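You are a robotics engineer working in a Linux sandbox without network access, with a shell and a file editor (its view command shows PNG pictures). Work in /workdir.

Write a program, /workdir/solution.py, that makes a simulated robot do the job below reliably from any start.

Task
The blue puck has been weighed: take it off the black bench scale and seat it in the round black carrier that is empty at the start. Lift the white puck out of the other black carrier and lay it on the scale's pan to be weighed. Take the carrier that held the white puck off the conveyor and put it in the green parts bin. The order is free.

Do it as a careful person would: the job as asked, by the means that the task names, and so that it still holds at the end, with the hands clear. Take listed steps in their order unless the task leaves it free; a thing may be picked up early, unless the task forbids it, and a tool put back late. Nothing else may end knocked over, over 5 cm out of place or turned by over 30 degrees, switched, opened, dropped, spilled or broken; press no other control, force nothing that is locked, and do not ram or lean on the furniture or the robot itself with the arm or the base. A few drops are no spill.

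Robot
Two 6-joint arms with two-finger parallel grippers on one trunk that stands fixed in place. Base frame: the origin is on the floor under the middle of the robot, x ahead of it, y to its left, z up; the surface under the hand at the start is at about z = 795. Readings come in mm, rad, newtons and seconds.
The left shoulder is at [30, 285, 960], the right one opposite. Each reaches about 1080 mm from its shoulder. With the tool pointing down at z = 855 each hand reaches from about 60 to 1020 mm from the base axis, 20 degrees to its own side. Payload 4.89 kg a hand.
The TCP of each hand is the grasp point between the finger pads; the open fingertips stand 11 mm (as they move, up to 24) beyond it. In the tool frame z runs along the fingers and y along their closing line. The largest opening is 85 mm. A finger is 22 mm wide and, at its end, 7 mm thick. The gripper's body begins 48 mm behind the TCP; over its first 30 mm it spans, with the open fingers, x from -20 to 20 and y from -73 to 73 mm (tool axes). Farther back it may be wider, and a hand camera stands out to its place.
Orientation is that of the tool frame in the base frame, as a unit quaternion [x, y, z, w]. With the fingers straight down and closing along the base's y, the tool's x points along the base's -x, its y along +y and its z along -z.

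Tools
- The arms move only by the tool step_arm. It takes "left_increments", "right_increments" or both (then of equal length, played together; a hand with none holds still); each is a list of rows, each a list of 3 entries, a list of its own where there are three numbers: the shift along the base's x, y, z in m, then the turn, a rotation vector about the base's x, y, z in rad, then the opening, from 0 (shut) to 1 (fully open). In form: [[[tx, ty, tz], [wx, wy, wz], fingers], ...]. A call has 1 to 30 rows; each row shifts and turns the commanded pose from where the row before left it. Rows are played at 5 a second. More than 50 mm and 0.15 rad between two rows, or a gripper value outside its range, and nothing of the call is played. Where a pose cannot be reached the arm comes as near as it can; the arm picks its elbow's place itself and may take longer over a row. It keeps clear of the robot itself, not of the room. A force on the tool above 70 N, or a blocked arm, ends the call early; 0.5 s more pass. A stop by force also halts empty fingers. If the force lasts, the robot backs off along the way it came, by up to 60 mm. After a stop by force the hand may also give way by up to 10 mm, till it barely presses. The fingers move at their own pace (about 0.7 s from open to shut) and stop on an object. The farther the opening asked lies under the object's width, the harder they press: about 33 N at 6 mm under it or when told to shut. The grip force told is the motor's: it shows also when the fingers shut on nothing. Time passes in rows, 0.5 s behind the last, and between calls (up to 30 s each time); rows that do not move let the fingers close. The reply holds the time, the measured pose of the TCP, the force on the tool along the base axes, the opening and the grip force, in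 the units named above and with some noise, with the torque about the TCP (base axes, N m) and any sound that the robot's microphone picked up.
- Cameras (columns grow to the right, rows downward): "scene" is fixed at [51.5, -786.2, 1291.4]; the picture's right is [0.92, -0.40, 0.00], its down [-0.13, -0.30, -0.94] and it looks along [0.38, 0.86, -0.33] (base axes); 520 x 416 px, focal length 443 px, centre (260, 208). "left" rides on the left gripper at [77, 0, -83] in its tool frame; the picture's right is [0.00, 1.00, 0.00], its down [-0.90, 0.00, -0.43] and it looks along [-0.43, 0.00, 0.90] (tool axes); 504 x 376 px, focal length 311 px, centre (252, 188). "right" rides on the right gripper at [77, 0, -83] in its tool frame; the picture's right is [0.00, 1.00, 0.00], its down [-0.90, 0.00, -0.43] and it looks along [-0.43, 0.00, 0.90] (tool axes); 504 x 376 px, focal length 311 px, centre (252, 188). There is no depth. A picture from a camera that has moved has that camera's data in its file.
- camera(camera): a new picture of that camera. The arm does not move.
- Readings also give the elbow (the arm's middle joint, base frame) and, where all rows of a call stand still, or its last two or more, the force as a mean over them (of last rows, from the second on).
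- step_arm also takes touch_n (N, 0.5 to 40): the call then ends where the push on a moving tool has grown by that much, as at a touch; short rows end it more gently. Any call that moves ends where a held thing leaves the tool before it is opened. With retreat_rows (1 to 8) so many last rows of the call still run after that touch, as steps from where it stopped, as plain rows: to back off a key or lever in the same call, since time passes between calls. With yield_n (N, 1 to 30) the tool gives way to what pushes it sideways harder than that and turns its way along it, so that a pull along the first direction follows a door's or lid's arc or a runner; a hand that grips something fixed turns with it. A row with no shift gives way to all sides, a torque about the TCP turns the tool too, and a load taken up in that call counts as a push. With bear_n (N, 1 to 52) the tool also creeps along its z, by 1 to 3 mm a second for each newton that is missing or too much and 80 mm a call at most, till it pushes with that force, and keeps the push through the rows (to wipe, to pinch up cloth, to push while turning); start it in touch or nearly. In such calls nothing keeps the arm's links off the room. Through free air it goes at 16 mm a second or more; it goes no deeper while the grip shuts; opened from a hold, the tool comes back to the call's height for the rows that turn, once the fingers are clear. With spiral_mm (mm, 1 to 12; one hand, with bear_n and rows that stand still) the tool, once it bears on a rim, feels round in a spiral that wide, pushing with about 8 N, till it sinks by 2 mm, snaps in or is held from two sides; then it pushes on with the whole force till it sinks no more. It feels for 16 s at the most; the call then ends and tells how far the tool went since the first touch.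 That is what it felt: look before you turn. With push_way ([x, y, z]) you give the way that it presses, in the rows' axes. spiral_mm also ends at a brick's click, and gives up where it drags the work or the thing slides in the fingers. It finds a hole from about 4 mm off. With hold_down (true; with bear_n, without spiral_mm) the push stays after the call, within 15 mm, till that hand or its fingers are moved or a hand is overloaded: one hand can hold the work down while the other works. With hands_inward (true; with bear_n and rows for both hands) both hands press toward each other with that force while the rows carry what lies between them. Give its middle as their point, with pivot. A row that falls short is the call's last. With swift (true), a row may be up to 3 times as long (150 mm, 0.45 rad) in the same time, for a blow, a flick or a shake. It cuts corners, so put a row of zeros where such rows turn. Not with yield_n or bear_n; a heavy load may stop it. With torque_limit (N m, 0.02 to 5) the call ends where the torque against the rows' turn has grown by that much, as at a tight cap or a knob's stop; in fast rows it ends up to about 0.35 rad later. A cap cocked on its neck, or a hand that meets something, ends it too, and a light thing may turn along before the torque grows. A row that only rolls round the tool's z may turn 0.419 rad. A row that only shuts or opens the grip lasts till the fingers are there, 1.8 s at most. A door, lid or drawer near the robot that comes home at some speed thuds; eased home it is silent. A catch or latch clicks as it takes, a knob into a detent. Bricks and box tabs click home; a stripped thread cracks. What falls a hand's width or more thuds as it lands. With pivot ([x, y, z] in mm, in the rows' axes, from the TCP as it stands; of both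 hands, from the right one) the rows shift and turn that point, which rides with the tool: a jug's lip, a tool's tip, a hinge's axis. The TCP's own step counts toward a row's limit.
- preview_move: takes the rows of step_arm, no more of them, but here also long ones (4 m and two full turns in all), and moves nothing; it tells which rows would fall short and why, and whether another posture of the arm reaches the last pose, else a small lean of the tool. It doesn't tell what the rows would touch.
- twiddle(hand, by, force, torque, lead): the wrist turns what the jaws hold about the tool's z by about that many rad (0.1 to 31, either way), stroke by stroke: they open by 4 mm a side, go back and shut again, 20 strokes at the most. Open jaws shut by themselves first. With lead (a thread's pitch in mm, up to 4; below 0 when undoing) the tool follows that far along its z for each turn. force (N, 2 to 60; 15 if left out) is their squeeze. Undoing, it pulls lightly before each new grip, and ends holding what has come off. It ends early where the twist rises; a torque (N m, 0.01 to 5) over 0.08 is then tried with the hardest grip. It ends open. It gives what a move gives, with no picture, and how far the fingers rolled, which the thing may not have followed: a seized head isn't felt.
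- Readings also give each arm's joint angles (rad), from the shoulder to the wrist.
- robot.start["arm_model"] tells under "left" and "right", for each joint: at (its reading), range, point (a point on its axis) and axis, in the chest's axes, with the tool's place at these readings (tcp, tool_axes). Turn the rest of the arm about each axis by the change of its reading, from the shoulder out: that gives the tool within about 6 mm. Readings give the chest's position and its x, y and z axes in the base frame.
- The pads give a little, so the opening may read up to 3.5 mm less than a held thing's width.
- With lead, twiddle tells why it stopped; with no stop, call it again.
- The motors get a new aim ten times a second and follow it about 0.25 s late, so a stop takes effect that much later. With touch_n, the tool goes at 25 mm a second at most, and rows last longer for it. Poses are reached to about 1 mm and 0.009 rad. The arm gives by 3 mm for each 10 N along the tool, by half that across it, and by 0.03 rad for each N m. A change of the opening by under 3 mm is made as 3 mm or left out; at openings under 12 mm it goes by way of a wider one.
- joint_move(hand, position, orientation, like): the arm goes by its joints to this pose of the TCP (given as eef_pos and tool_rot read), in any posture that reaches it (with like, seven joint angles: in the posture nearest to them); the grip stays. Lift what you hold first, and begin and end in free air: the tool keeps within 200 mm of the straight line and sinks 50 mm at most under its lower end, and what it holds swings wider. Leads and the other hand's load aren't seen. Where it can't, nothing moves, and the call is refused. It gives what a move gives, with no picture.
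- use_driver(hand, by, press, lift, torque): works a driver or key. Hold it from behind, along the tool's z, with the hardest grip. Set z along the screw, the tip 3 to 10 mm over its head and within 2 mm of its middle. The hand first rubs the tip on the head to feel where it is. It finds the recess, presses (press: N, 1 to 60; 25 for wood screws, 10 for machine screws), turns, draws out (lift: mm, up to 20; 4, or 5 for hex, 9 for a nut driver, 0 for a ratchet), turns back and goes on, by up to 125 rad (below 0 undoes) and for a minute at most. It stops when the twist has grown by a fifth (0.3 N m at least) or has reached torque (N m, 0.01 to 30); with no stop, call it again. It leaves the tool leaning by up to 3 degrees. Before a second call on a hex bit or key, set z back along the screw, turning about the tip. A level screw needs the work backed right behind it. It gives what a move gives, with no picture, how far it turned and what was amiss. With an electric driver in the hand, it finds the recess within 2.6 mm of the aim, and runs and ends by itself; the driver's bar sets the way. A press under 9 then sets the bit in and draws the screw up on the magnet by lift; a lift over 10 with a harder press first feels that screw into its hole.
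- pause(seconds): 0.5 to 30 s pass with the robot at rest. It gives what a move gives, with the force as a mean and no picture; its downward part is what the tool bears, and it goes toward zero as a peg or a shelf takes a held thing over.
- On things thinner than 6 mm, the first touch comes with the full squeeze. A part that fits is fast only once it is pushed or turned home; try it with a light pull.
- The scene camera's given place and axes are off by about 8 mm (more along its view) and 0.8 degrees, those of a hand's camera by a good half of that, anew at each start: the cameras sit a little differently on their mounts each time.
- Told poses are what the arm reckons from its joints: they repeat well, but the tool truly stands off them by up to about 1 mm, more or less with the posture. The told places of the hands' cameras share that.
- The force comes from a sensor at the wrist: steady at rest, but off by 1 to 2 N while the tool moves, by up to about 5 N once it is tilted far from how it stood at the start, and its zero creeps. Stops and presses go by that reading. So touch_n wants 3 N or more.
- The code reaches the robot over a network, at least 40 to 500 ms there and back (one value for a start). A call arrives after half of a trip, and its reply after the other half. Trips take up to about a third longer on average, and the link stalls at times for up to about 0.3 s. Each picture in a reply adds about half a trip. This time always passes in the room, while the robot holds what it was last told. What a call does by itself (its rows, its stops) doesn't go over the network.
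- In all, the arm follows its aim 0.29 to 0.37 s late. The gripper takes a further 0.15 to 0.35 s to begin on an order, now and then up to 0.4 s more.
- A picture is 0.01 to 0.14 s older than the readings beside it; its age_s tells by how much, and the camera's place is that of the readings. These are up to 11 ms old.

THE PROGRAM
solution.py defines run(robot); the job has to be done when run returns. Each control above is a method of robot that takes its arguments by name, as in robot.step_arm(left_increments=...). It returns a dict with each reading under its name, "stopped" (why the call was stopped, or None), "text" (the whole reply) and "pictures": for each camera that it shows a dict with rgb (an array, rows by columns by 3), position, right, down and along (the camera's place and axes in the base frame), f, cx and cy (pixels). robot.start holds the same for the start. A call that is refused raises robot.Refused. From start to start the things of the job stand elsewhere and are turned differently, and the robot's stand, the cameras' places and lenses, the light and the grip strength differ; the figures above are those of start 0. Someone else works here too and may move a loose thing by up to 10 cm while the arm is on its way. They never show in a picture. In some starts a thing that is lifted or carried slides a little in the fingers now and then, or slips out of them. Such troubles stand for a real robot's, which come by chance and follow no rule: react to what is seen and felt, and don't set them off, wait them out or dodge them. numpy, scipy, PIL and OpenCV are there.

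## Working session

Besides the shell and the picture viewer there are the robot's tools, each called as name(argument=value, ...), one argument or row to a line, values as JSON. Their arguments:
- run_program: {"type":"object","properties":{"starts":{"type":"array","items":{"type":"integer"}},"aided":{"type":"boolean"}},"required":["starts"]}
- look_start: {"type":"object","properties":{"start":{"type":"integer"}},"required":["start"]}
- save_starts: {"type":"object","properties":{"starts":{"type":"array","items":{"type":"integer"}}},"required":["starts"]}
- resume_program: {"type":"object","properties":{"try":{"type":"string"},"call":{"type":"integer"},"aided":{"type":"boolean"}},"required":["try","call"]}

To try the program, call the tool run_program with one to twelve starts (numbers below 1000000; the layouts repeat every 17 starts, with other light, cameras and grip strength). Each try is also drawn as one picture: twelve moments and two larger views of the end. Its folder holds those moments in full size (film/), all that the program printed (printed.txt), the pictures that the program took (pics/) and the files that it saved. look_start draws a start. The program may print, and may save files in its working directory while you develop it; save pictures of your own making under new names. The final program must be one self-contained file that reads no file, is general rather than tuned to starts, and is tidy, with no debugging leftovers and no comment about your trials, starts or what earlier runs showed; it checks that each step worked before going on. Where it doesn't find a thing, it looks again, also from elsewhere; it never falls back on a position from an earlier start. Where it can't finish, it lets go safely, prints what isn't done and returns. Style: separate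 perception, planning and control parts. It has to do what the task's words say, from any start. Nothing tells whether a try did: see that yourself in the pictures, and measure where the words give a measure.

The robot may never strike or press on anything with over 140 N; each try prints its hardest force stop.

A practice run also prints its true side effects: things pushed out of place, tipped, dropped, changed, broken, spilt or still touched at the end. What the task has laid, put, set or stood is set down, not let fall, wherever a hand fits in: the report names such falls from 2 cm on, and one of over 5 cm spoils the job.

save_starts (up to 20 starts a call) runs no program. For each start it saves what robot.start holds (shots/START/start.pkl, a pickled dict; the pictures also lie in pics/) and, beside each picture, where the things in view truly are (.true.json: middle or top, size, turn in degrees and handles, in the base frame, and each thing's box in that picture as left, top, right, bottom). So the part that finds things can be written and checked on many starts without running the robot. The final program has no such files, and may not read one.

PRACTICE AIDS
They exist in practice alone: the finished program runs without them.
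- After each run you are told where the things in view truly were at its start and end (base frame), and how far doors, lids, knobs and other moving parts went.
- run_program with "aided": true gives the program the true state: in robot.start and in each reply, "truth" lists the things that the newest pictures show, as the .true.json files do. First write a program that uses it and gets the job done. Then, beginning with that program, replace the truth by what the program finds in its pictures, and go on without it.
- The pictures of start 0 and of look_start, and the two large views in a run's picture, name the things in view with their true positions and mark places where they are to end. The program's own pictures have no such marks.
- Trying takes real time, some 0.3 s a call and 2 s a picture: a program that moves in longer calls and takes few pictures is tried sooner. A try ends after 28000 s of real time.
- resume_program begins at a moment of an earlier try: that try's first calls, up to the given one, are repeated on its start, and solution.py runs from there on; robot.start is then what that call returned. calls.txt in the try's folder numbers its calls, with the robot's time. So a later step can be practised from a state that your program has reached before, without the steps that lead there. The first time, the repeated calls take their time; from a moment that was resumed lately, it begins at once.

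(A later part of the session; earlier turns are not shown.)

run_program(
  starts=[4,7,10],
  aided=true,
)

```text
start 4: the program ran to its end; ended at 402 s after 288 calls; force stops 0; side effects: carrier is still touched; picture: runs/018_start4/film.png
truly, at the start (base frame, mm): puck middle [538.0, -35.0, 822.0], turned -90.0 degrees; carrier top [428.0, -229.0, 803.0], turned 11.0 degrees; puck middle [846.0, 214.0, 963.0], turned -90.0 degrees; bench scale pan top [538.0, -35.0, 813.0], turned -90.0 degrees; puck carrier middle [846.0, 214.0, 952.0], turned -90.0 degrees; good bin top [465.0, 367.0, 799.0], turned 145.0 degrees; parts bin middle [465.0, 367.0, 857.0], turned 145.0 degrees; bench scale tare button middle [434.0, -90.0, 814.0], slid to -0.0 (shut 0.0, open 2.0)
truly, at the end (base frame, mm): puck middle [428.0, -229.0, 812.0], turned -90.0 degrees; carrier top [428.0, -229.0, 803.0], turned 11.0 degrees; puck middle [475.0, -35.0, 822.0], turned -90.0 degrees; bench scale pan top [538.0, -35.0, 813.0], turned -90.0 degrees; puck carrier middle [650.0, 206.0, 801.0], turned -91.0 degrees; good bin top [465.0, 367.0, 799.0], turned 145.0 degrees; parts bin middle [465.0, 367.0, 857.0], turned 145.0 degrees; bench scale middle [520.0, -35.0, 804.0], turned -90.0 degrees; bench scale tare button middle [434.0, -90.0, 814.0], slid to -0.0 (shut 0.0, open 2.0); stop button middle [739.0, -317.0, 874.0], slid to -0.0 (shut 0.0, open 4.0); reset button middle [739.0, -379.0, 874.0], slid to -0.0 (shut 0.0, open 4.0); start button middle [739.0, -255.0, 874.0], slid to -0.0 (shut 0.0, open 4.0); jog button middle [739.0, -441.0, 874.0], slid to -0.0 (shut 0.0, open 4.0); read button middle [739.0, -503.0, 874.0], slid to -0.0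 (shut 0.0, open 4.0); puck carrier middle [428.0, -229.0, 801.0], turned 11.0 degrees
truly, parts that move: bench scale tare button slides from 0 (shut) to 2 (open) mm: -0 at the start, -0 to -0 on the way, -0 at the end; start button slides from 0 (shut) to 4 (open) mm: -0 at the start, -0 to -0 on the way, -0 at the end; stop button slides from 0 (shut) to 4 (open) mm: -0 at the start, -0 to -0 on the way, -0 at the end; reset button slides from 0 (shut) to 4 (open) mm: -0 at the start, -0 to -0 on the way, -0 at the end; jog button slides from 0 (shut) to 4 (open) mm: -0 at the start, -0 to -0 on the way, -0 at the end; read button slides from 0 (shut) to 4 (open) mm: -0 at the start, -0 to -0 on the way, -0 at the end; direction switch turns from -30 (shut) to 30 (open) degrees: -30 at the start, -30 to -30 on the way, -30 at the end; camera hold switch turns from -30 (shut) to 30 (open) degrees: -30 at the start, -30 to -30 on the way, -30 at the end
Setback: the fingers met something on their way down to the conveyor's carrier.
Setback: the fingers met something on their way down to the conveyor's carrier.
Setback: the fingers met something on their way down to the conveyor's carrier.
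Setback: the fingers met something on their way down to the conveyor's carrier.
Setback: the fingers met something on their way down to the conveyor's carrier.
Setback: the fingers met something on their way down to the conveyor's carrier.
Setback: the fingers met something on their way down to the conveyor's carrier.
Setback: the fingers met something on their way down to the conveyor's carrier.
Setback: the fingers met something on their way down to the conveyor's carrier.
Traceback (most recent call last):
  File "solution.py", line 1438, in run
    job.locate(SPARE); job.pick(SPARE)
                       ~~~~~~~~^^^^^^^
  File "solution.py", line 1173, in pick
    raise Setback(f"the fingers met something on their way down to the {name}")
<run_path>.Setback: the fingers met something on their way down to the conveyor's carrier

start 7: the program ran to its end; ended at 372 s after 295 calls; force stops 0; side effects: none; picture: runs/018_start7/film.png
truly, at the start (base frame, mm): puck middle [538.0, -35.0, 822.0], turned -90.0 degrees; carrier top [484.0, -203.0, 803.0], turned 0.0 degrees; puck middle [846.0, 214.0, 963.0], turned -90.0 degrees; bench scale pan top [538.0, -35.0, 813.0], turned -90.0 degrees; puck carrier middle [846.0, 214.0, 952.0], turned -90.0 degrees; good bin top [395.0, 380.0, 799.0], turned -2.0 degrees; bench scale tare button middle [434.0, -90.0, 814.0], slid to -0.0 (shut 0.0, open 2.0); parts bin middle [395.0, 380.0, 857.0], turned -2.0 degrees; start button middle [739.0, -255.0, 874.0], slid to -0.0 (shut 0.0, open 4.0); bench scale middle [520.0, -35.0, 804.0], turned -90.0 degrees; puck carrier middle [484.0, -203.0, 801.0], turned 0.0 degrees; reset button middle [739.0, -379.0, 874.0], slid to -0.0 (shut 0.0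, open 4.0); direction switch middle [840.0, -270.0, 881.0], turned to -30.0 degrees (shut -30.0, open 30.0)
truly, at the end (base frame, mm): puck middle [484.0, -203.0, 812.0], turned -86.0 degrees; carrier top [484.0, -203.0, 803.0], turned 0.0 degrees; puck middle [477.0, -37.0, 822.0], turned -95.0 degrees; bench scale pan top [538.0, -35.0, 813.0], turned -90.0 degrees; puck carrier middle [760.0, 205.0, 801.0], turned -89.0 degrees; start button middle [739.0, -255.0, 874.0], slid to -0.0 (shut 0.0, open 4.0); parts bin middle [395.0, 380.0, 857.0], turned -2.0 degrees; puck carrier middle [484.0, -203.0, 801.0], turned 0.0 degrees
truly, parts that move: bench scale tare button slides from 0 (shut) to 2 (open) mm: -0 at the start, -0 to -0 on the way, -0 at the end; start button slides from 0 (shut) to 4 (open) mm: -0 at the start, -0 to -0 on the way, -0 at the end; reset button slides from 0 (shut) to 4 (open) mm: -0 at the start, -0 to -0 on the way, -0 at the end; direction switch turns from -30 (shut) to 30 (open) degrees: -30 at the start, -30 to -30 on the way, -30 at the end; stop button slides from 0 (shut) to 4 (open) mm: -0 at the start, -0 to -0 on the way, -0 at the end; camera hold switch turns from -30 (shut) to 30 (open) degrees: -30 at the start, -30 to -30 on the way, -30 at the end; speed dial turns from -60 (shut) to 60 (open) degrees: 0 at the start, 0 to 0 on the way, 0 at the end; jog button slides from 0 (shut) to 4 (open) mm: -0 at the start, -0 to -0 on the way, -0 at the end
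Setback: the white puck slipped out of the fingers.
Setback: the white puck slipped out of the fingers.
Setback: no hand can get at the conveyor's carrier.
Setback: no hand can get at the conveyor's carrier.
Setback: no hand can get at the conveyor's carrier.
Setback: no hand can get at the conveyor's carrier.
Setback: no hand can get at the conveyor's carrier.
Setback: no hand can get at the conveyor's carrier.
Setback: no hand can get at the conveyor's carrier.
Setback: no hand can get at the conveyor's carrier.
Setback: no hand can get at the conveyor's carrier.
Traceback (most recent call last):
  File "solution.py", line 1438, in run
    job.locate(SPARE); job.pick(SPARE)
                       ~~~~~~~~^^^^^^^
  File "solution.py", line 1167, in pick
    arm, grasp = self.approach(name)
                 ~~~~~~~~~~~~~^^^^^^
  File "solution.py", line 1156, in approach
    arm, grasp = self.hover_to_pick(name)
                 ~~~~~~~~~~~~~~~~~~^^^^^^
  File "solution.py", line 1149, in hover_to_pick
    raise Setback(f"no hand can get at the {name}")
<run_path>.Setback: no hand can get at the conveyor's carrier

start 10: the program ran to its end; ended at 2138 s after 10496 calls; force stops 0; side effects: none; picture: runs/018_start10/film.png
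truly, at the start (base frame, mm): puck middle [538.0, -135.0, 822.0], turned -90.0 degrees; carrier top [458.0, -299.0, 803.0], turned -67.0 degrees; puck middle [846.0, 114.0, 963.0], turned -90.0 degrees; bench scale pan top [538.0, -135.0, 813.0], turned -90.0 degrees; puck carrier middle [846.0, 114.0, 952.0], turned -90.0 degrees; bench scale tare button middle [434.0, -190.0, 814.0], slid to -0.0 (shut 0.0, open 2.0); puck carrier middle [458.0, -299.0, 801.0], turned -67.0 degrees; bench scale middle [520.0, -135.0, 804.0], turned -90.0 degrees; start button middle [739.0, -355.0, 874.0], slid to -0.0 (shut 0.0, open 4.0); parts bin middle [356.0, 312.0, 857.0], turned -134.0 degrees; stop button middle [739.0, -417.0, 874.0], slid to -0.0 (shut 0.0, open 4.0)
truly, at the end (base frame, mm): puck middle [458.0, -299.0, 812.0], turned -87.0 degrees; carrier top [458.0, -299.0, 803.0], turned -67.0 degrees; puck middle [788.0, -86.0, 954.0], turned -87.0 degrees; bench scale pan top [538.0, -135.0, 813.0], turned -90.0 degrees; puck carrier middle [846.0, 114.0, 952.0], turned -90.0 degrees; start button middle [739.0, -355.0, 874.0], slid to -0.0 (shut 0.0, open 4.0); bench scale middle [520.0, -135.0, 804.0], turned -90.0 degrees; bench scale tare button middle [434.0, -190.0, 814.0], slid to -0.0 (shut 0.0, open 2.0); puck carrier middle [458.0, -299.0, 801.0], turned -67.0 degrees
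truly, parts that move: bench scale tare button slides from 0 (shut) to 2 (open) mm: -0 at the start, -0 to -0 on the way, -0 at the end; start button slides from 0 (shut) to 4 (open) mm: -0 at the start, -0 to -0 on the way, -0 at the end; stop button slides from 0 (shut) to 4 (open) mm: -0 at the start, -0 to -0 on the way, -0 at the end; read button slides from 0 (shut) to 4 (open) mm: -0 at the start, -0 to -0 on the way, -0 at the end; direction switch turns from -30 (shut) to 30 (open) degrees: -30 at the start, -30 to -30 on the way, -30 at the end; camera hold switch turns from -30 (shut) to 30 (open) degrees: -30 at the start, -30 to -30 on the way, -30 at the end; reset button slides from 0 (shut) to 4 (open) mm: -0 at the start, -0 to -0 on the way, -0 at the end; jog button slides from 0 (shut) to 4 (open) mm: -0 at the start, -0 to -0 on the way, -0 at the end
Setback: the carrier on the table is not where it was.
Setback: the left hand did not arrive: out of reach.
Setback: no hand can get at the white puck.
Setback: no hand can get at the white puck.
Setback: no hand can get at the white puck.
Setback: no hand can get at the white puck.
Setback: no hand can get at the white puck.
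Setback: no hand can get at the white puck.
Setback: no hand can get at the white puck.
Setback: no hand can get at the white puck.
Setback: no hand can get at the white puck.
Setback: no hand can get at the white puck.
Setback: no hand can get at the white puck.
Setback: the conveyor's carrier is nowhere to be seen.
Setback: the conveyor's carrier is nowhere to be seen.
Setback: the conveyor's carrier is nowhere to be seen.
Setback: the conveyor's carrier is nowhere to be seen.
Setback: the conveyor's carrier is nowhere to be seen.
Setback: the conveyor's carrier is nowhere to be seen.
Setback: the conveyor's carrier is nowhere to be seen.
Setback: the conveyor's carrier is nowhere to be seen.
Setback: the conveyor's carrier is nowhere to be seen.
Setback: the conveyor's carrier is nowhere to be seen.
Setback: the conveyor's carrier is nowhere to be seen.
Setback: the conveyor's carrier is nowhere to be seen.
Traceback (most recent call last):
  File "solution.py", line 1438, in run
    job.locate(SPARE); job.pick(SPARE)
    ~~~~~~~~~~^^^^^^^
  File "solution.py", line 1124, in locate
    raise Missing(f"the {name} is nowhere to be seen")
<run_path>.Missing: the conveyor's carrier is nowhere to be seen
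```

```bash
cd /workdir; ls; wc -l src/*; cat build.sh; cat src/0_head.py src/1_perception.py
```

```text
__pycache__
build.sh
dev
pics
runs
shots
solution.py
src
start0
  192 src/0_head.py
  405 src/1_perception.py
  106 src/2_room.py
  211 src/3_planning.py
  110 src/4_control.py
  326 src/5_job.py
 1350 total
#!/bin/sh
# build.sh [dev]: concatenates src into solution.py
cd /workdir && cat src/[0-8]*.py > solution.py && if [ "$1" = dev ]; then cat dev/wrap.py >> solution.py; fi && python3 -m py_compile solution.py && wc -l solution.py
"""Seat the blue puck, lay the white puck on the scale, and bin the carrier that held it.

Lengths are in mm and angles in rad, in the robot's base frame unless a name says otherwise.
The parts are: dimensions and geometry, perception, planning, control, and the job itself.
"""
from dataclasses import dataclass, replace
from functools import cached_property, lru_cache
from itertools import islice, product

import cv2
import numpy as np
from scipy.optimize import minimize
from scipy.spatial.transform import Rotation

# ======================================================================================
# Dimensions and geometry
# ======================================================================================

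TABLE_Z, BELT_Z = 795.0, 945.0
UP = np.array([0.0, 0.0, 1.0])

RECESS_RADIUS, RECESS_DEPTH = 39.5, 5.0
SCALE_LENGTH, SCALE_WIDTH, SCALE_HEIGHT = 220.0, 170.0, 18.0
PAN_OFFSET, PAN_HALF_WIDTH = 18.0, 70.0      # the pan's middle lies away from the display
DISPLAY_OFFSET, DISPLAY_SIZE = 86.0, (24.5, 60.5)
BIN_LENGTH, BIN_WIDTH, BIN_HEIGHT = 235.0, 150.0, 125.0
BIN_WALL, BIN_FLOOR, BIN_FRONT_HEIGHT = 7.0, 4.0, 65.0

# The conveyor's parts, as x and y ranges from the carrier's stopping place, and their tops.
CONVEYOR_PARTS = [((-112, 500), (-900, 900), BELT_Z),            # belts and frame
                  ((-120, 500), (-320, -90), BELT_Z),            # the cross belt's end
                  ((-152, 0), (175, 450), BELT_Z - 20),          # motor cover
                  ((-142, 200), (-900, -415), BELT_Z - 45),      # control panel
                  ((50, 500), (-115, -62), BELT_Z + 48),         # guide rail
                  ((115, 500), (-115, 900), BELT_Z + 80)]        # fittings behind the belt

FULL_OPENING = 85.0
PAD_HALF_WIDTH, PAD_THICKNESS = 11.0, 7.0


@dataclass(frozen=True)
class Kind:
    """A sort of round thing, and the picture channel in which it stands out."""
    name: str
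    radius: float
    height: float
    channel: str


BLUE_PUCK = Kind("blue puck", 38.0, 19.0, "blueness")
WHITE_PUCK = Kind("white puck", 38.0, 19.0, "brightness")
CARRIER = Kind("carrier", 50.0, 13.0, "darkness")


@dataclass(frozen=True)
class Pose:
    """A frame: its origin, and its axes as the columns of a matrix."""
    origin: np.ndarray
    axes: np.ndarray

    @property
    def yaw(self):
        return float(np.arctan2(self.axes[1, 0], self.axes[0, 0]))

    def to_outer(self, points):
        return np.asarray(points) @ self.axes.T + self.origin

    def to_inner(self, points):
        return (np.asarray(points) - self.origin) @ self.axes

    def __matmul__(self, inner):
        return Pose(self.to_outer(inner.origin), self.axes @ inner.axes)

    def inverse(self):
        return Pose(-self.origin @ self.axes, self.axes.T)

    def shifted(self, shift):
        return Pose(self.origin + shift, self.axes)

    def at_height(self, z):
        return self.shifted(UP * (z - self.origin[2]))


@dataclass(frozen=True)
class Disc:
    """A puck or carrier.

    support is the share of its outline that a picture bore out; sunk is the depth of its foot
    that a recess hides.
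    """
    kind: Kind
    centre: np.ndarray
    normal: np.ndarray
    support: float = 0.0
    sunk: float = 0.0

    @property
    def tilt(self):
        return float(np.arccos(min(1.0, abs(self.normal[2]))))

    @property
    def lowest(self):
        return (self.centre[2] - self.kind.height / 2 * np.cos(self.tilt)
                - self.kind.radius * np.sin(self.tilt))

    @property
    def top(self):
        return self.centre + self.normal * self.kind.height / 2

    @property
    def corners(self):
        return np.vstack([self.circle(self.kind.radius, side * self.kind.height / 2) for side in (-1, 1)])

    def distance(self, points):
        axial = (points - self.centre) @ self.normal
        radial = np.linalg.norm(points - self.centre - axial[..., None] * self.normal, axis=-1)
        return outside(np.stack([radial - self.kind.radius, abs(axial) - self.kind.height / 2], -1))

    def is_near(self, other):
        return np.linalg.norm(self.centre - other.centre) < 8 and np.linalg.norm(self.normal - other.normal) < 0.1

    def carried_by(self, pose):
        return replace(self, centre=pose.to_outer(self.centre), normal=pose.axes @ self.normal)

    def circle(self, radius, lift, count=72):
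        """Points of a circle about the disc's axis, lift above its middle."""
        angles = np.arange(count) * 2 * np.pi / count
        flat = np.column_stack([radius * np.cos(angles), radius * np.sin(angles),
                                np.full(count, lift)])
        return flat @ turn_between(UP, self.normal).T + self.centre


@dataclass(frozen=True)
class Block:
    """A box, given by its x, y and z ranges in a frame."""
    frame: Pose
    ranges: tuple

    @property
    def corners(self):
        return self.frame.to_outer(box_corners(*self.ranges))

    def distance(self, points):
        low, high = np.transpose(self.ranges)
        inner = self.frame.to_inner(points)
        return outside(np.maximum(low - inner, inner - high))


def outside(gaps):
    """The distance to a body from the gaps along its axes; below zero inside it."""
    return np.linalg.norm(np.maximum(gaps, 0), axis=-1) + np.minimum(gaps.max(axis=-1), 0)


def turn(vector):
    return Rotation.from_rotvec(vector).as_matrix()


def turn_vector(matrix):
    return Rotation.from_matrix(matrix).as_rotvec()


def turn_between(source, target):
    """The least turn that takes one unit vector to another."""
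    axis = np.cross(source, target)
    sine = np.linalg.norm(axis)
    return np.eye(3) if sine < 1e-9 else turn(axis / sine * np.arctan2(sine, source @ target))


def unit(vectors):
    return vectors / np.maximum(np.linalg.norm(vectors, axis=-1, keepdims=True), 1e-9)


def heading(angle):
    return np.array([np.cos(angle), np.sin(angle), 0.0])


def flat_distance(a, b):
    return float(np.linalg.norm((a - b)[:2]))


def on_table(x, y, yaw):
    return Pose(np.array([x, y, TABLE_Z]), turn(UP * yaw))


def box_corners(xs, ys, zs):
    return np.array([[x, y, z] for x in xs for y in ys for z in zs], float)


def fingertip_reach(opening):
    """How far the fingertips stand beyond the TCP: they swing on 57.5 mm links."""
    return float(np.sqrt(57.5 ** 2 - (opening / 2 - 5.5) ** 2) - 33.0)


# ======================================================================================
# Perception
# ======================================================================================

def camera_pose(picture):
    axes = np.column_stack([picture["right"], picture["down"], picture["along"]])
    return Pose(np.array(picture["position"], float), Rotation.from_matrix(axes).as_matrix())


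class View:
    """A hand camera's picture, with the pose of the tool and the camera's place on it."""

    def __init__(self, picture, tool, mount, opening):
        self.picture, self.tool, self.opening = picture, tool, opening
        self.camera = tool @ mount
        self.focal = picture["f"]
        self.middle = np.array([picture["cx"], picture["cy"]]) - 0.5
        self.rgb = cv2.GaussianBlur(picture["rgb"].astype(np.float32), (0, 0), 0.7)
        self.hidden = np.zeros(self.rgb.shape[:2], np.uint8)
        tip, half = fingertip_reach(opening), opening / 2
        for side in (-1, 1):
            for xs, ys, zs in (((-12, 12), (half - 1, half + 15), (tip - 39, tip + 1)),
                               ((-19, 19), (half - 2, half + 42), (tip - 62, tip - 38))):
                self.hide(tool.to_outer(box_corners(xs, side * np.array(ys), zs)))

    @cached_property
    def brightness(self):
        return self.rgb.mean(axis=2)

    @cached_property
    def darkness(self):
        return -self.rgb[..., 1]

    @cached_property
    def balanced(self):
        """The colours with the camera's cast taken out, as judged from pale, greyish areas."""
        pixels = self.rgb[::4, ::4].reshape(-1, 3)
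        low, high = pixels.min(axis=1), pixels.max(axis=1)
        grey = pixels[(low > 60) & (high < 250) & (high - low < 0.2 * high)]
        if len(grey) < 200:
            return self.rgb
        return self.rgb / np.median(grey / grey.mean(axis=1, keepdims=True), axis=0)

    @cached_property
    def blueness(self):
        return self.balanced[..., 2] - self.balanced[..., 0]

    @cached_property
    def greenness(self):
        red, green, blue = np.moveaxis(self.balanced, 2, 0)
        return (green - np.maximum(red, blue)) / (green + 15)

    def project(self, points, camera=None):
        seen = (camera or self.camera).to_inner(points)
        return self.middle + self.focal * seen[..., :2] / np.maximum(seen[..., 2:], 5.0)

    def pixels_per_mm(self, point):
        return self.focal / np.linalg.norm(point - self.camera.origin)

    def onto_level(self, pixels, z):
        """Where the rays of these pixels meet the level plane at z."""
        slopes = (np.asarray(pixels, float) - self.middle) / self.focal
        rays = np.concatenate([slopes, np.ones_like(slopes[..., :1])], -1) @ self.camera.axes.T
        depth = (self.camera.origin[2] - z) / np.maximum(-rays[..., 2:], 0.5)
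        return self.camera.origin + rays * depth

    def hide(self, points):
        """Mark what lies behind the convex body with these corners as not seen."""
        cv2.fillConvexPoly(self.hidden, cv2.convexHull(self.project(points).round().astype(np.int32)), 1)

    def hide_disc(self, disc, margin=1.5):
        radius, half = disc.kind.radius + margin, disc.kind.height / 2
        self.hide(np.vstack([disc.circle(radius, half), disc.circle(radius, -half)]))

    def frames(self, pixels):
        rows, columns = self.hidden.shape
        return np.all((pixels >= 2) & (pixels <= [columns - 3, rows - 3]), axis=-1)

    def shows(self, pixels):
        return self.frames(pixels) & (sample(self.hidden, pixels) == 0)

    def level_at(self, channel, points):
        """The median of a channel over those of the points that are in view, or NaN."""
        pixels = self.project(points)
        values = sample(getattr(self, channel), pixels)[self.shows(pixels)]
        return float(np.median(values)) if len(values) else np.nan

    def from_above(self, channel, z, cell):
        """The channel's slopes redrawn on the level plane at z, and each cell's place."""
        rows, columns = self.hidden.shape
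        corners = self.onto_level([[0, 0], [columns, 0], [0, rows], [columns, rows]], z)
        low, high = corners.min(axis=0), corners.max(axis=0)
        xs, ys = np.meshgrid(np.arange(low[0], high[0], cell), np.arange(low[1], high[1], cell))
        places = np.stack([xs, ys, np.full_like(xs, z)], axis=-1)
        pixels = self.project(places)
        blur = 0.4 * cell * self.focal / (self.camera.origin[2] - z)
        image = sample(cv2.GaussianBlur(getattr(self, channel), (0, 0), blur), pixels)
        shown = cv2.erode(self.shows(pixels).astype(np.uint8), np.ones((3, 3), np.uint8))
        return soft_slopes(image, blur=0.8) * shown[..., None], places


def sample(image, pixels):
    grid = np.asarray(pixels, np.float32).reshape(len(pixels), -1, 2)
    values = cv2.remap(image, grid, None, cv2.INTER_LINEAR, borderMode=cv2.BORDER_REPLICATE)
< truncated lines 342-361 >
...es):
    """The offset and steepness of each line's best edge; nearer edges are preferred."""
    nearness = 1 - 0.4 * (offsets / offsets[-1]) ** 2
    peaks = (slopes[:, 1:-1] >= slopes[:, :-2]) & (slopes[:, 1:-1] >= slopes[:, 2:])
    best = np.argmax(np.where(peaks, (slopes * nearness)[:, 1:-1], 0), axis=1) + 1
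    rows = np.arange(len(slopes))
    before, top, after = (slopes[rows, best + k] for k in (-1, 0, 1))
    nudge = np.clip(0.5 * (before - after) / np.minimum(before - 2 * top + after, -1e-6), -0.5, 0.5)
    return offsets[best] + 0.5 * nudge, top * peaks[rows, best - 1]


def fit_edges(image, outline, start, spread, reach):
    """Move a model's outline, by up to about reach pixels, onto the edges in an image.

    outline(values) gives the model's pixels, their outward normals and which of them are in
    view; spread says how far each value may be expected to lie from its start.
    Returns the values and the share of the outline in view that lies on an edge.
    """
    start, spread = np.asarray(start, float), np.asarray(spread, float)
    values, first = start.copy(), max(4.0, round(reach))
    for reach in (first, first, max(3.0, first // 2), 3.0, 2.0, 2.0):
        pixels, normals, shown = outline(values)
        if shown.sum() < 16:
            return values, 0.0
        moved = [outline(values + step)[0] - pixels for step in np.diag(spread * 1e-3)]
        jacobian = np.column_stack([np.sum(m * normals, axis=1)[shown] * 1e3 for m in moved])
        offsets, steepness = steepest(*edge_slopes(image, pixels[shown], normals[shown], reach))
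        clear = np.clip(steepness / max(0.5 * np.median(steepness), 2.0), 0, 1) ** 2
        step = np.zeros(len(values))
        for width in (reach, reach / 2, reach / 4, reach / 4):
            weights = clear / (1 + ((offsets - jacobian @ step) / width) ** 2) ** 2
            step = np.linalg.solve(jacobian.T * weights @ jacobian + np.eye(len(values)),
                                   jacobian.T * weights @ offsets - (values - start) / spread)
        values = values + step * spread
    pixels, normals = pixels[shown], normals[shown]
    along = edge_slopes(image, pixels, normals[:, ::-1] * [1, -1], 0.0)[1][:, 1]
    on_edge = np.abs(offsets - jacobian @ step) < 1.0
    return values, float(np.mean(on_edge & (steepness > 1.5) & (np.abs(along) < 0.3 * steepness)))


def prism_outline(view, top, bottom):
    """Both face loops of a flat body in the picture; shown are the points that bound it."""
    loops = [view.project(top), view.project(bottom)]
    normals = []
    for loop in loops:
        across = unit(np.roll(loop, -1, axis=0) - np.roll(loop, 1, axis=0))[:, ::-1] * [1, -1]
        normals.append(across * np.sign(np.sum(across * (loop - loop.mean(axis=0)))))
    top_bounds = np.sum((loops[0] - loops[1]) * normals[0], axis=1) >= 0
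    pixels = np.vstack(loops)
    return pixels, np.vstack(normals), np.concatenate([top_bounds, ~top_bounds]) & view.shows(pixels)


def match_outline(slopes, points, normals):
    """For each cell, how well the slopes around it fall outward across this outline."""
    size = int(np.abs(points).max()) + 2
    kernel = np.zeros((2 * size + 1, 2 * size + 1, 2), np.float32)
    cells = np.round(points).astype(int) + size
    np.add.at(kernel, (cells[:, 1], cells[:, 0]), -normals / len(points))
    return sum(cv2.filter2D(slopes[..., k], -1, kernel[..., k], borderType=cv2.BORDER_CONSTANT)
               for k in (0, 1))


# ---- The camera's true place on the hand ----------------------------------------------

# Edges of an open finger pad, from the middle of its inner tip edge (tool axes, y outward):
# one end, the other end, and the way in which the picture gets darker.
PAD_EDGES = np.array([
    [(-10.9, 0, -33), (-10.9, 0, -6), (1, 0, 0)],
    [(-6, 0, -0.3), (6, 0, -0.3), (0, 0, -1)],
    [(11, 1.45, -35), (11, 1.45, -6), (0, -1, 0)],
    [(11, 6.6, -35), (11, 6.6, -18), (0, 1, 0)],
    [(11, 2.5, -37.8), (11, 6, -37.8), (0, 0, -1)],
    [(11, 0.5, -3.7), (11, 5, -3.7), (0, 0, -1)],
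    [(8, 0, -37.7), (-8, 0, -37.7), (0, 0, -1)],
    [(7, 2.5, -37.8), (7, 6, -37.8), (-1, 0, 0)]])


def calibrate_mount(view, brightness):
    """The camera's place on the tool at which the open finger pads match their picture."""
    told = view.tool.inverse() @ view.camera
    points = np.linspace(PAD_EDGES[:, 0], PAD_EDGES[:, 1], 10, axis=1)
    points = points + [0, view.opening / 2, fingertip_reach(view.opening)]
    points, darker = (np.concatenate([part, part * [1, -1, 1]]) for part in (points, PAD_EDGES[:, 2:]))

    def mount_at(values):
        return Pose(told.origin + values[:3], turn(values[3:]) @ told.axes)

    def outline(values):
        pixels, beside = (view.project(part, mount_at(values)) for part in (points, points + darker))
        across = unit(pixels[:, -1:] - pixels[:, :1])[..., ::-1] * [1, -1]
        normals = across * np.sign(np.sum(across * (beside - pixels), axis=-1, keepdims=True))
        return pixels.reshape(-1, 2), normals.reshape(-1, 2), view.frames(pixels).ravel()

    slopes = soft_slopes(brightness, blur=2.0)
    shifts = box_corners(*[np.arange(-18, 18.1, 1.5)] * 3)
    pixels = view.project(points.reshape(-1, 3)[::2] - shifts[:, None], told)
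    normals = outline(np.zeros(6))[1][::2]
    scores = -sum(sample(slopes[..., k], pixels) * view.frames(pixels) @ normals[:, k] for k in (0, 1))
    values, _ = fit_edges(brightness, outline, [*shifts[np.argmax(scores)], 0, 0, 0],
                          [5, 5, 5, 0.002, 0.002, 0.002], reach=5)
    return mount_at(values)


# ---- Pucks and carriers ---------------------------------------------------------------

def disc_outline(view, disc):
    radius, half = disc.kind.radius - 0.2, disc.kind.height / 2 - 0.5
    return prism_outline(view, disc.circle(radius, half), disc.circle(radius, disc.sunk - half))


def fit_disc(view, guess, slack, tilt_slack=0.003, height_slack=15.0):
    """Fit a disc that lies within about slack of the guess to its outline in the picture."""
    def disc_at(values):
        return replace(guess, centre=values[:3], normal=turn([*values[3:], 0]) @ guess.normal)

    values, support = fit_edges(getattr(view, guess.kind.channel),
                                lambda values: disc_outline(view, disc_at(values)),
                                [*guess.centre, 0, 0], [15, 15, height_slack, tilt_slack, tilt_slack],
                                slack * view.pixels_per_mm(guess.centre))
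    return replace(disc_at(values), support=support)


def fit_lying(view, guess, slack):
    """Fit a disc as lying level, unless it fits clearly better leaning."""
    level = fit_disc(view, replace(guess, normal=UP), slack)
    if level.support > 0.9 and guess.tilt < 0.02:
        return level
    leaning = fit_disc(view, guess if guess.tilt > 0.02 else level, slack, tilt_slack=0.3)
    return leaning if leaning.support > level.support + 0.12 else level


def fit_held(view, expected):
    """The disc between the fingers, which may have slid from where it is expected; or None."""
    best = fit_disc(view, expected, slack=4)
    for sink, sideways in product((5, 10, 0, 15), (0, -6, 6)):
        if best.support > 0.8:
            break
        guess = replace(expected, centre=expected.centre - sink * UP + sideways * view.tool.axes[:, 0])
        best = max(best, fit_disc(view, guess, slack=5, tilt_slack=0.15), key=lambda disc: disc.support)
    return best if best.support > 0.6 else None


def circle_guesses(view, kind, lowest, highest):
    """Places between two heights where a level circle of the kind's size shows, best first."""
    normals = np.array([heading(a)[:2] for a in np.linspace(0, 2 * np.pi, 200, endpoint=False)])
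    cell, found = kind.radius / 12, []
    camera_z = view.camera.origin[2]
    z = lowest + kind.height / 2
    while z < min(highest + kind.height, camera_z - 70):
        slopes, places = view.from_above(kind.channel, z, cell)
        score = match_outline(slopes, normals * kind.radius / cell, normals)
        peaks = (score >= cv2.dilate(score, np.ones((9, 9), np.uint8))) & (score > 0.27)
        found += zip(score[peaks], places[peaks])
        z += 0.05 * (camera_z - z)
    guesses = []
    for _, place in sorted(found, key=lambda item: -item[0]):
        ray = unit(place - view.camera.origin)
        if all(np.linalg.norm(np.cross(other - view.camera.origin, ray)) > 12 for other in guesses):
            guesses.append(place)
    return guesses[:8]


def looks_like(view, disc):
    """Whether the disc's top has the colour of its kind."""
    radius, half = disc.kind.radius, disc.kind.height / 2
    if disc.kind is CARRIER:
        rim = disc.circle(radius - 4, half)
        around = view.level_at("darkness", disc.circle(radius + 12, -half))
        return view.level_at("darkness", rim) > 0.8 * around and view.level_at("greenness", rim) < 0.15
    face = np.vstack([disc.circle(radius * share, half) for share in (0.2, 0.5, 0.8)])
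    brightness = view.level_at("brightness", face)
    blue = view.level_at("blueness", face) / (brightness + 10)
    if disc.kind is BLUE_PUCK:
        return blue > 0.4
    patchy = any(view.level_at("brightness", part) < 0.6 * brightness for part in np.split(face, 36))
    return abs(blue) < 0.15 and brightness > np.median(view.brightness) and not patchy


def is_convincing(view, disc, least_shown):
    share_shown = disc_outline(view, disc)[2].sum() / 72
    return disc.support > 0.72 and disc.support * share_shown > least_shown and looks_like(view, disc)


def find_discs(view, kind, lowest, highest):
    """All discs of a kind that lie between two heights in the picture, the surest first."""
    discs = []
    for place in circle_guesses(view, kind, lowest, highest):
        disc = fit_lying(view, Disc(kind, place, UP), slack=7)
        margin = 6 + 0.04 * (view.camera.origin[2] - disc.centre[2])
        if is_convincing(view, disc, least_shown=0.45) and lowest - margin < disc.lowest < highest + margin:
            discs.append(disc)
    discs.sort(key=lambda disc: -disc.support)
    return [disc for i, disc in enumerate(discs)
            if all(flat_distance(disc.centre, other.centre) > kind.radius for other in discs[:i])]


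# ---- The scale ------------------------------------------------------------------------

def rectangle(length, width, count):
    """Points along a rectangle's sides, short of its corners, and their outward normals."""
    outward = np.repeat([heading(side * np.pi / 2) for side in range(4)], count, axis=0)
    along = np.cross(UP, outward) * np.tile(np.linspace(-0.8, 0.8, count), 4)[:, None]
    return (outward + along) * [length / 2, width / 2, 0], outward


def find_scale(view):
    """The frame of a dark slab with a pale display near its -x end, or None."""
    rim, rim_normals = rectangle(SCALE_LENGTH - 1.5, SCALE_WIDTH - 1, 24)
    display, display_normals = rectangle(*DISPLAY_SIZE, 12)
    display = display - [DISPLAY_OFFSET, 0, 0]
    cell, matches = 5.0, []
    slopes, places = view.from_above("darkness", TABLE_Z + SCALE_HEIGHT, cell)
    for yaw in np.radians(np.arange(0, 360, 4)):
        axes = turn(UP * yaw)[:2]
        score = match_outline(slopes, np.vstack([rim, display]) @ axes.T / cell,
                              np.vstack([rim_normals, -display_normals]) @ axes.T)
        matches.append((score.max(), *places.reshape(-1, 3)[np.argmax(score)][:2], yaw))

    def outline(values):
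        top = on_table(*values).shifted(UP * SCALE_HEIGHT)
        body = prism_outline(view, top.to_outer(rim - UP), top.to_outer(rim - 11 * UP))
        pixels, normals, shown = prism_outline(view, *[top.to_outer(display)] * 2)
        return [np.concatenate(pair) for pair in zip(body, (pixels, -normals, shown))]

    score, *start = max(matches)
    values, support = fit_edges(view.darkness, outline, start, [8, 8, 0.05],
                                8 * view.pixels_per_mm(on_table(*start).origin))
    top = on_table(*values).shifted(UP * SCALE_HEIGHT)
    pale = view.level_at("brightness", top.to_outer(0.8 * display - [0.2 * DISPLAY_OFFSET, 0, 0]))
    dark = view.level_at("brightness", top.to_outer(0.8 * rim))
    return on_table(*values) if score > 0.5 and support > 0.5 and pale > 1.6 * dark else None


# ---- The bin --------------------------------------------------------------------------

def bin_slabs():
    """The bin's floor and walls as x, y and z ranges in its own frame; x points to the low wall."""
    x, y, top = BIN_LENGTH / 2, BIN_WIDTH / 2, BIN_HEIGHT
    return [((-x, x), (-y, y), (0, BIN_FLOOR)),
            ((-x, x), (-y, BIN_WALL - y), (0, top)), ((-x, x), (y - BIN_WALL, y), (0, top)),
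            ((-x, BIN_WALL - x), (-y, y), (0, top)), ((x - BIN_WALL, x), (-y, y), (0, BIN_FRONT_HEIGHT))]


def find_bin(view, expected=None):
    """The frame in which the bin best covers the picture's large green patch, or None."""
    contours = cv2.findContours((view.greenness > 0.14).astype(np.uint8), cv2.RETR_EXTERNAL,
                                cv2.CHAIN_APPROX_NONE)[0]
    patch = max(contours, key=cv2.contourArea, default=None)
    if patch is None or cv2.contourArea(patch) < 4000:
        return None
    seen = view.hidden == 0
    green = cv2.drawContours(np.zeros_like(view.hidden), [patch], -1, 1, -1).astype(bool) & seen
    corners = np.array([box_corners(*slab) for slab in bin_slabs()])

    def mismatch(values):
        drawn = np.zeros_like(view.hidden)
        for slab in view.project(on_table(*values).to_outer(corners)):
            cv2.fillConvexPoly(drawn, cv2.convexHull((slab * 8).astype(np.int32)), 1, shift=3)
        return np.count_nonzero((drawn.view(bool) & seen) ^ green) / green.sum()

    def settle(start, rounds):
        simplex = np.vstack([start, start + np.diag([15, 15, 0.12])])
        return minimize(mismatch, start, method="Nelder-Mead",
                        options={"initial_simplex": simplex, "maxfev": rounds})

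    if expected is not None and mismatch([*expected.origin[:2], expected.yaw]) < 0.03:
        return expected
    x, y, _ = view.onto_level(patch[:, 0], TABLE_Z + 0.8 * BIN_HEIGHT).mean(axis=0)
    rough = sorted((settle(np.array([x, y, yaw]), 40) for yaw in np.arange(12) * np.pi / 6),
                   key=lambda fit: fit.fun)
    best = min((settle(fit.x, 100) for fit in rough[:3]), key=lambda fit: fit.fun)
    return on_table(*best.x) if best.fun < 0.2 else None


def shows_black_in_bin(view, frame):
    """Whether something black, lying in whatever way, covers part of the bin's floor."""
    xs, ys = (np.arange(15 - size / 2, size / 2 - 15, 2) for size in (BIN_LENGTH, BIN_WIDTH))
    pixels = view.project(frame.to_outer(box_corners(xs, ys, [BIN_FLOOR])))
    brightness, greenness = sample(view.brightness, pixels), sample(view.greenness, pixels)
    return np.mean(view.shows(pixels) & (greenness < 0.07) & (brightness < np.median(brightness))) > 0.03
```

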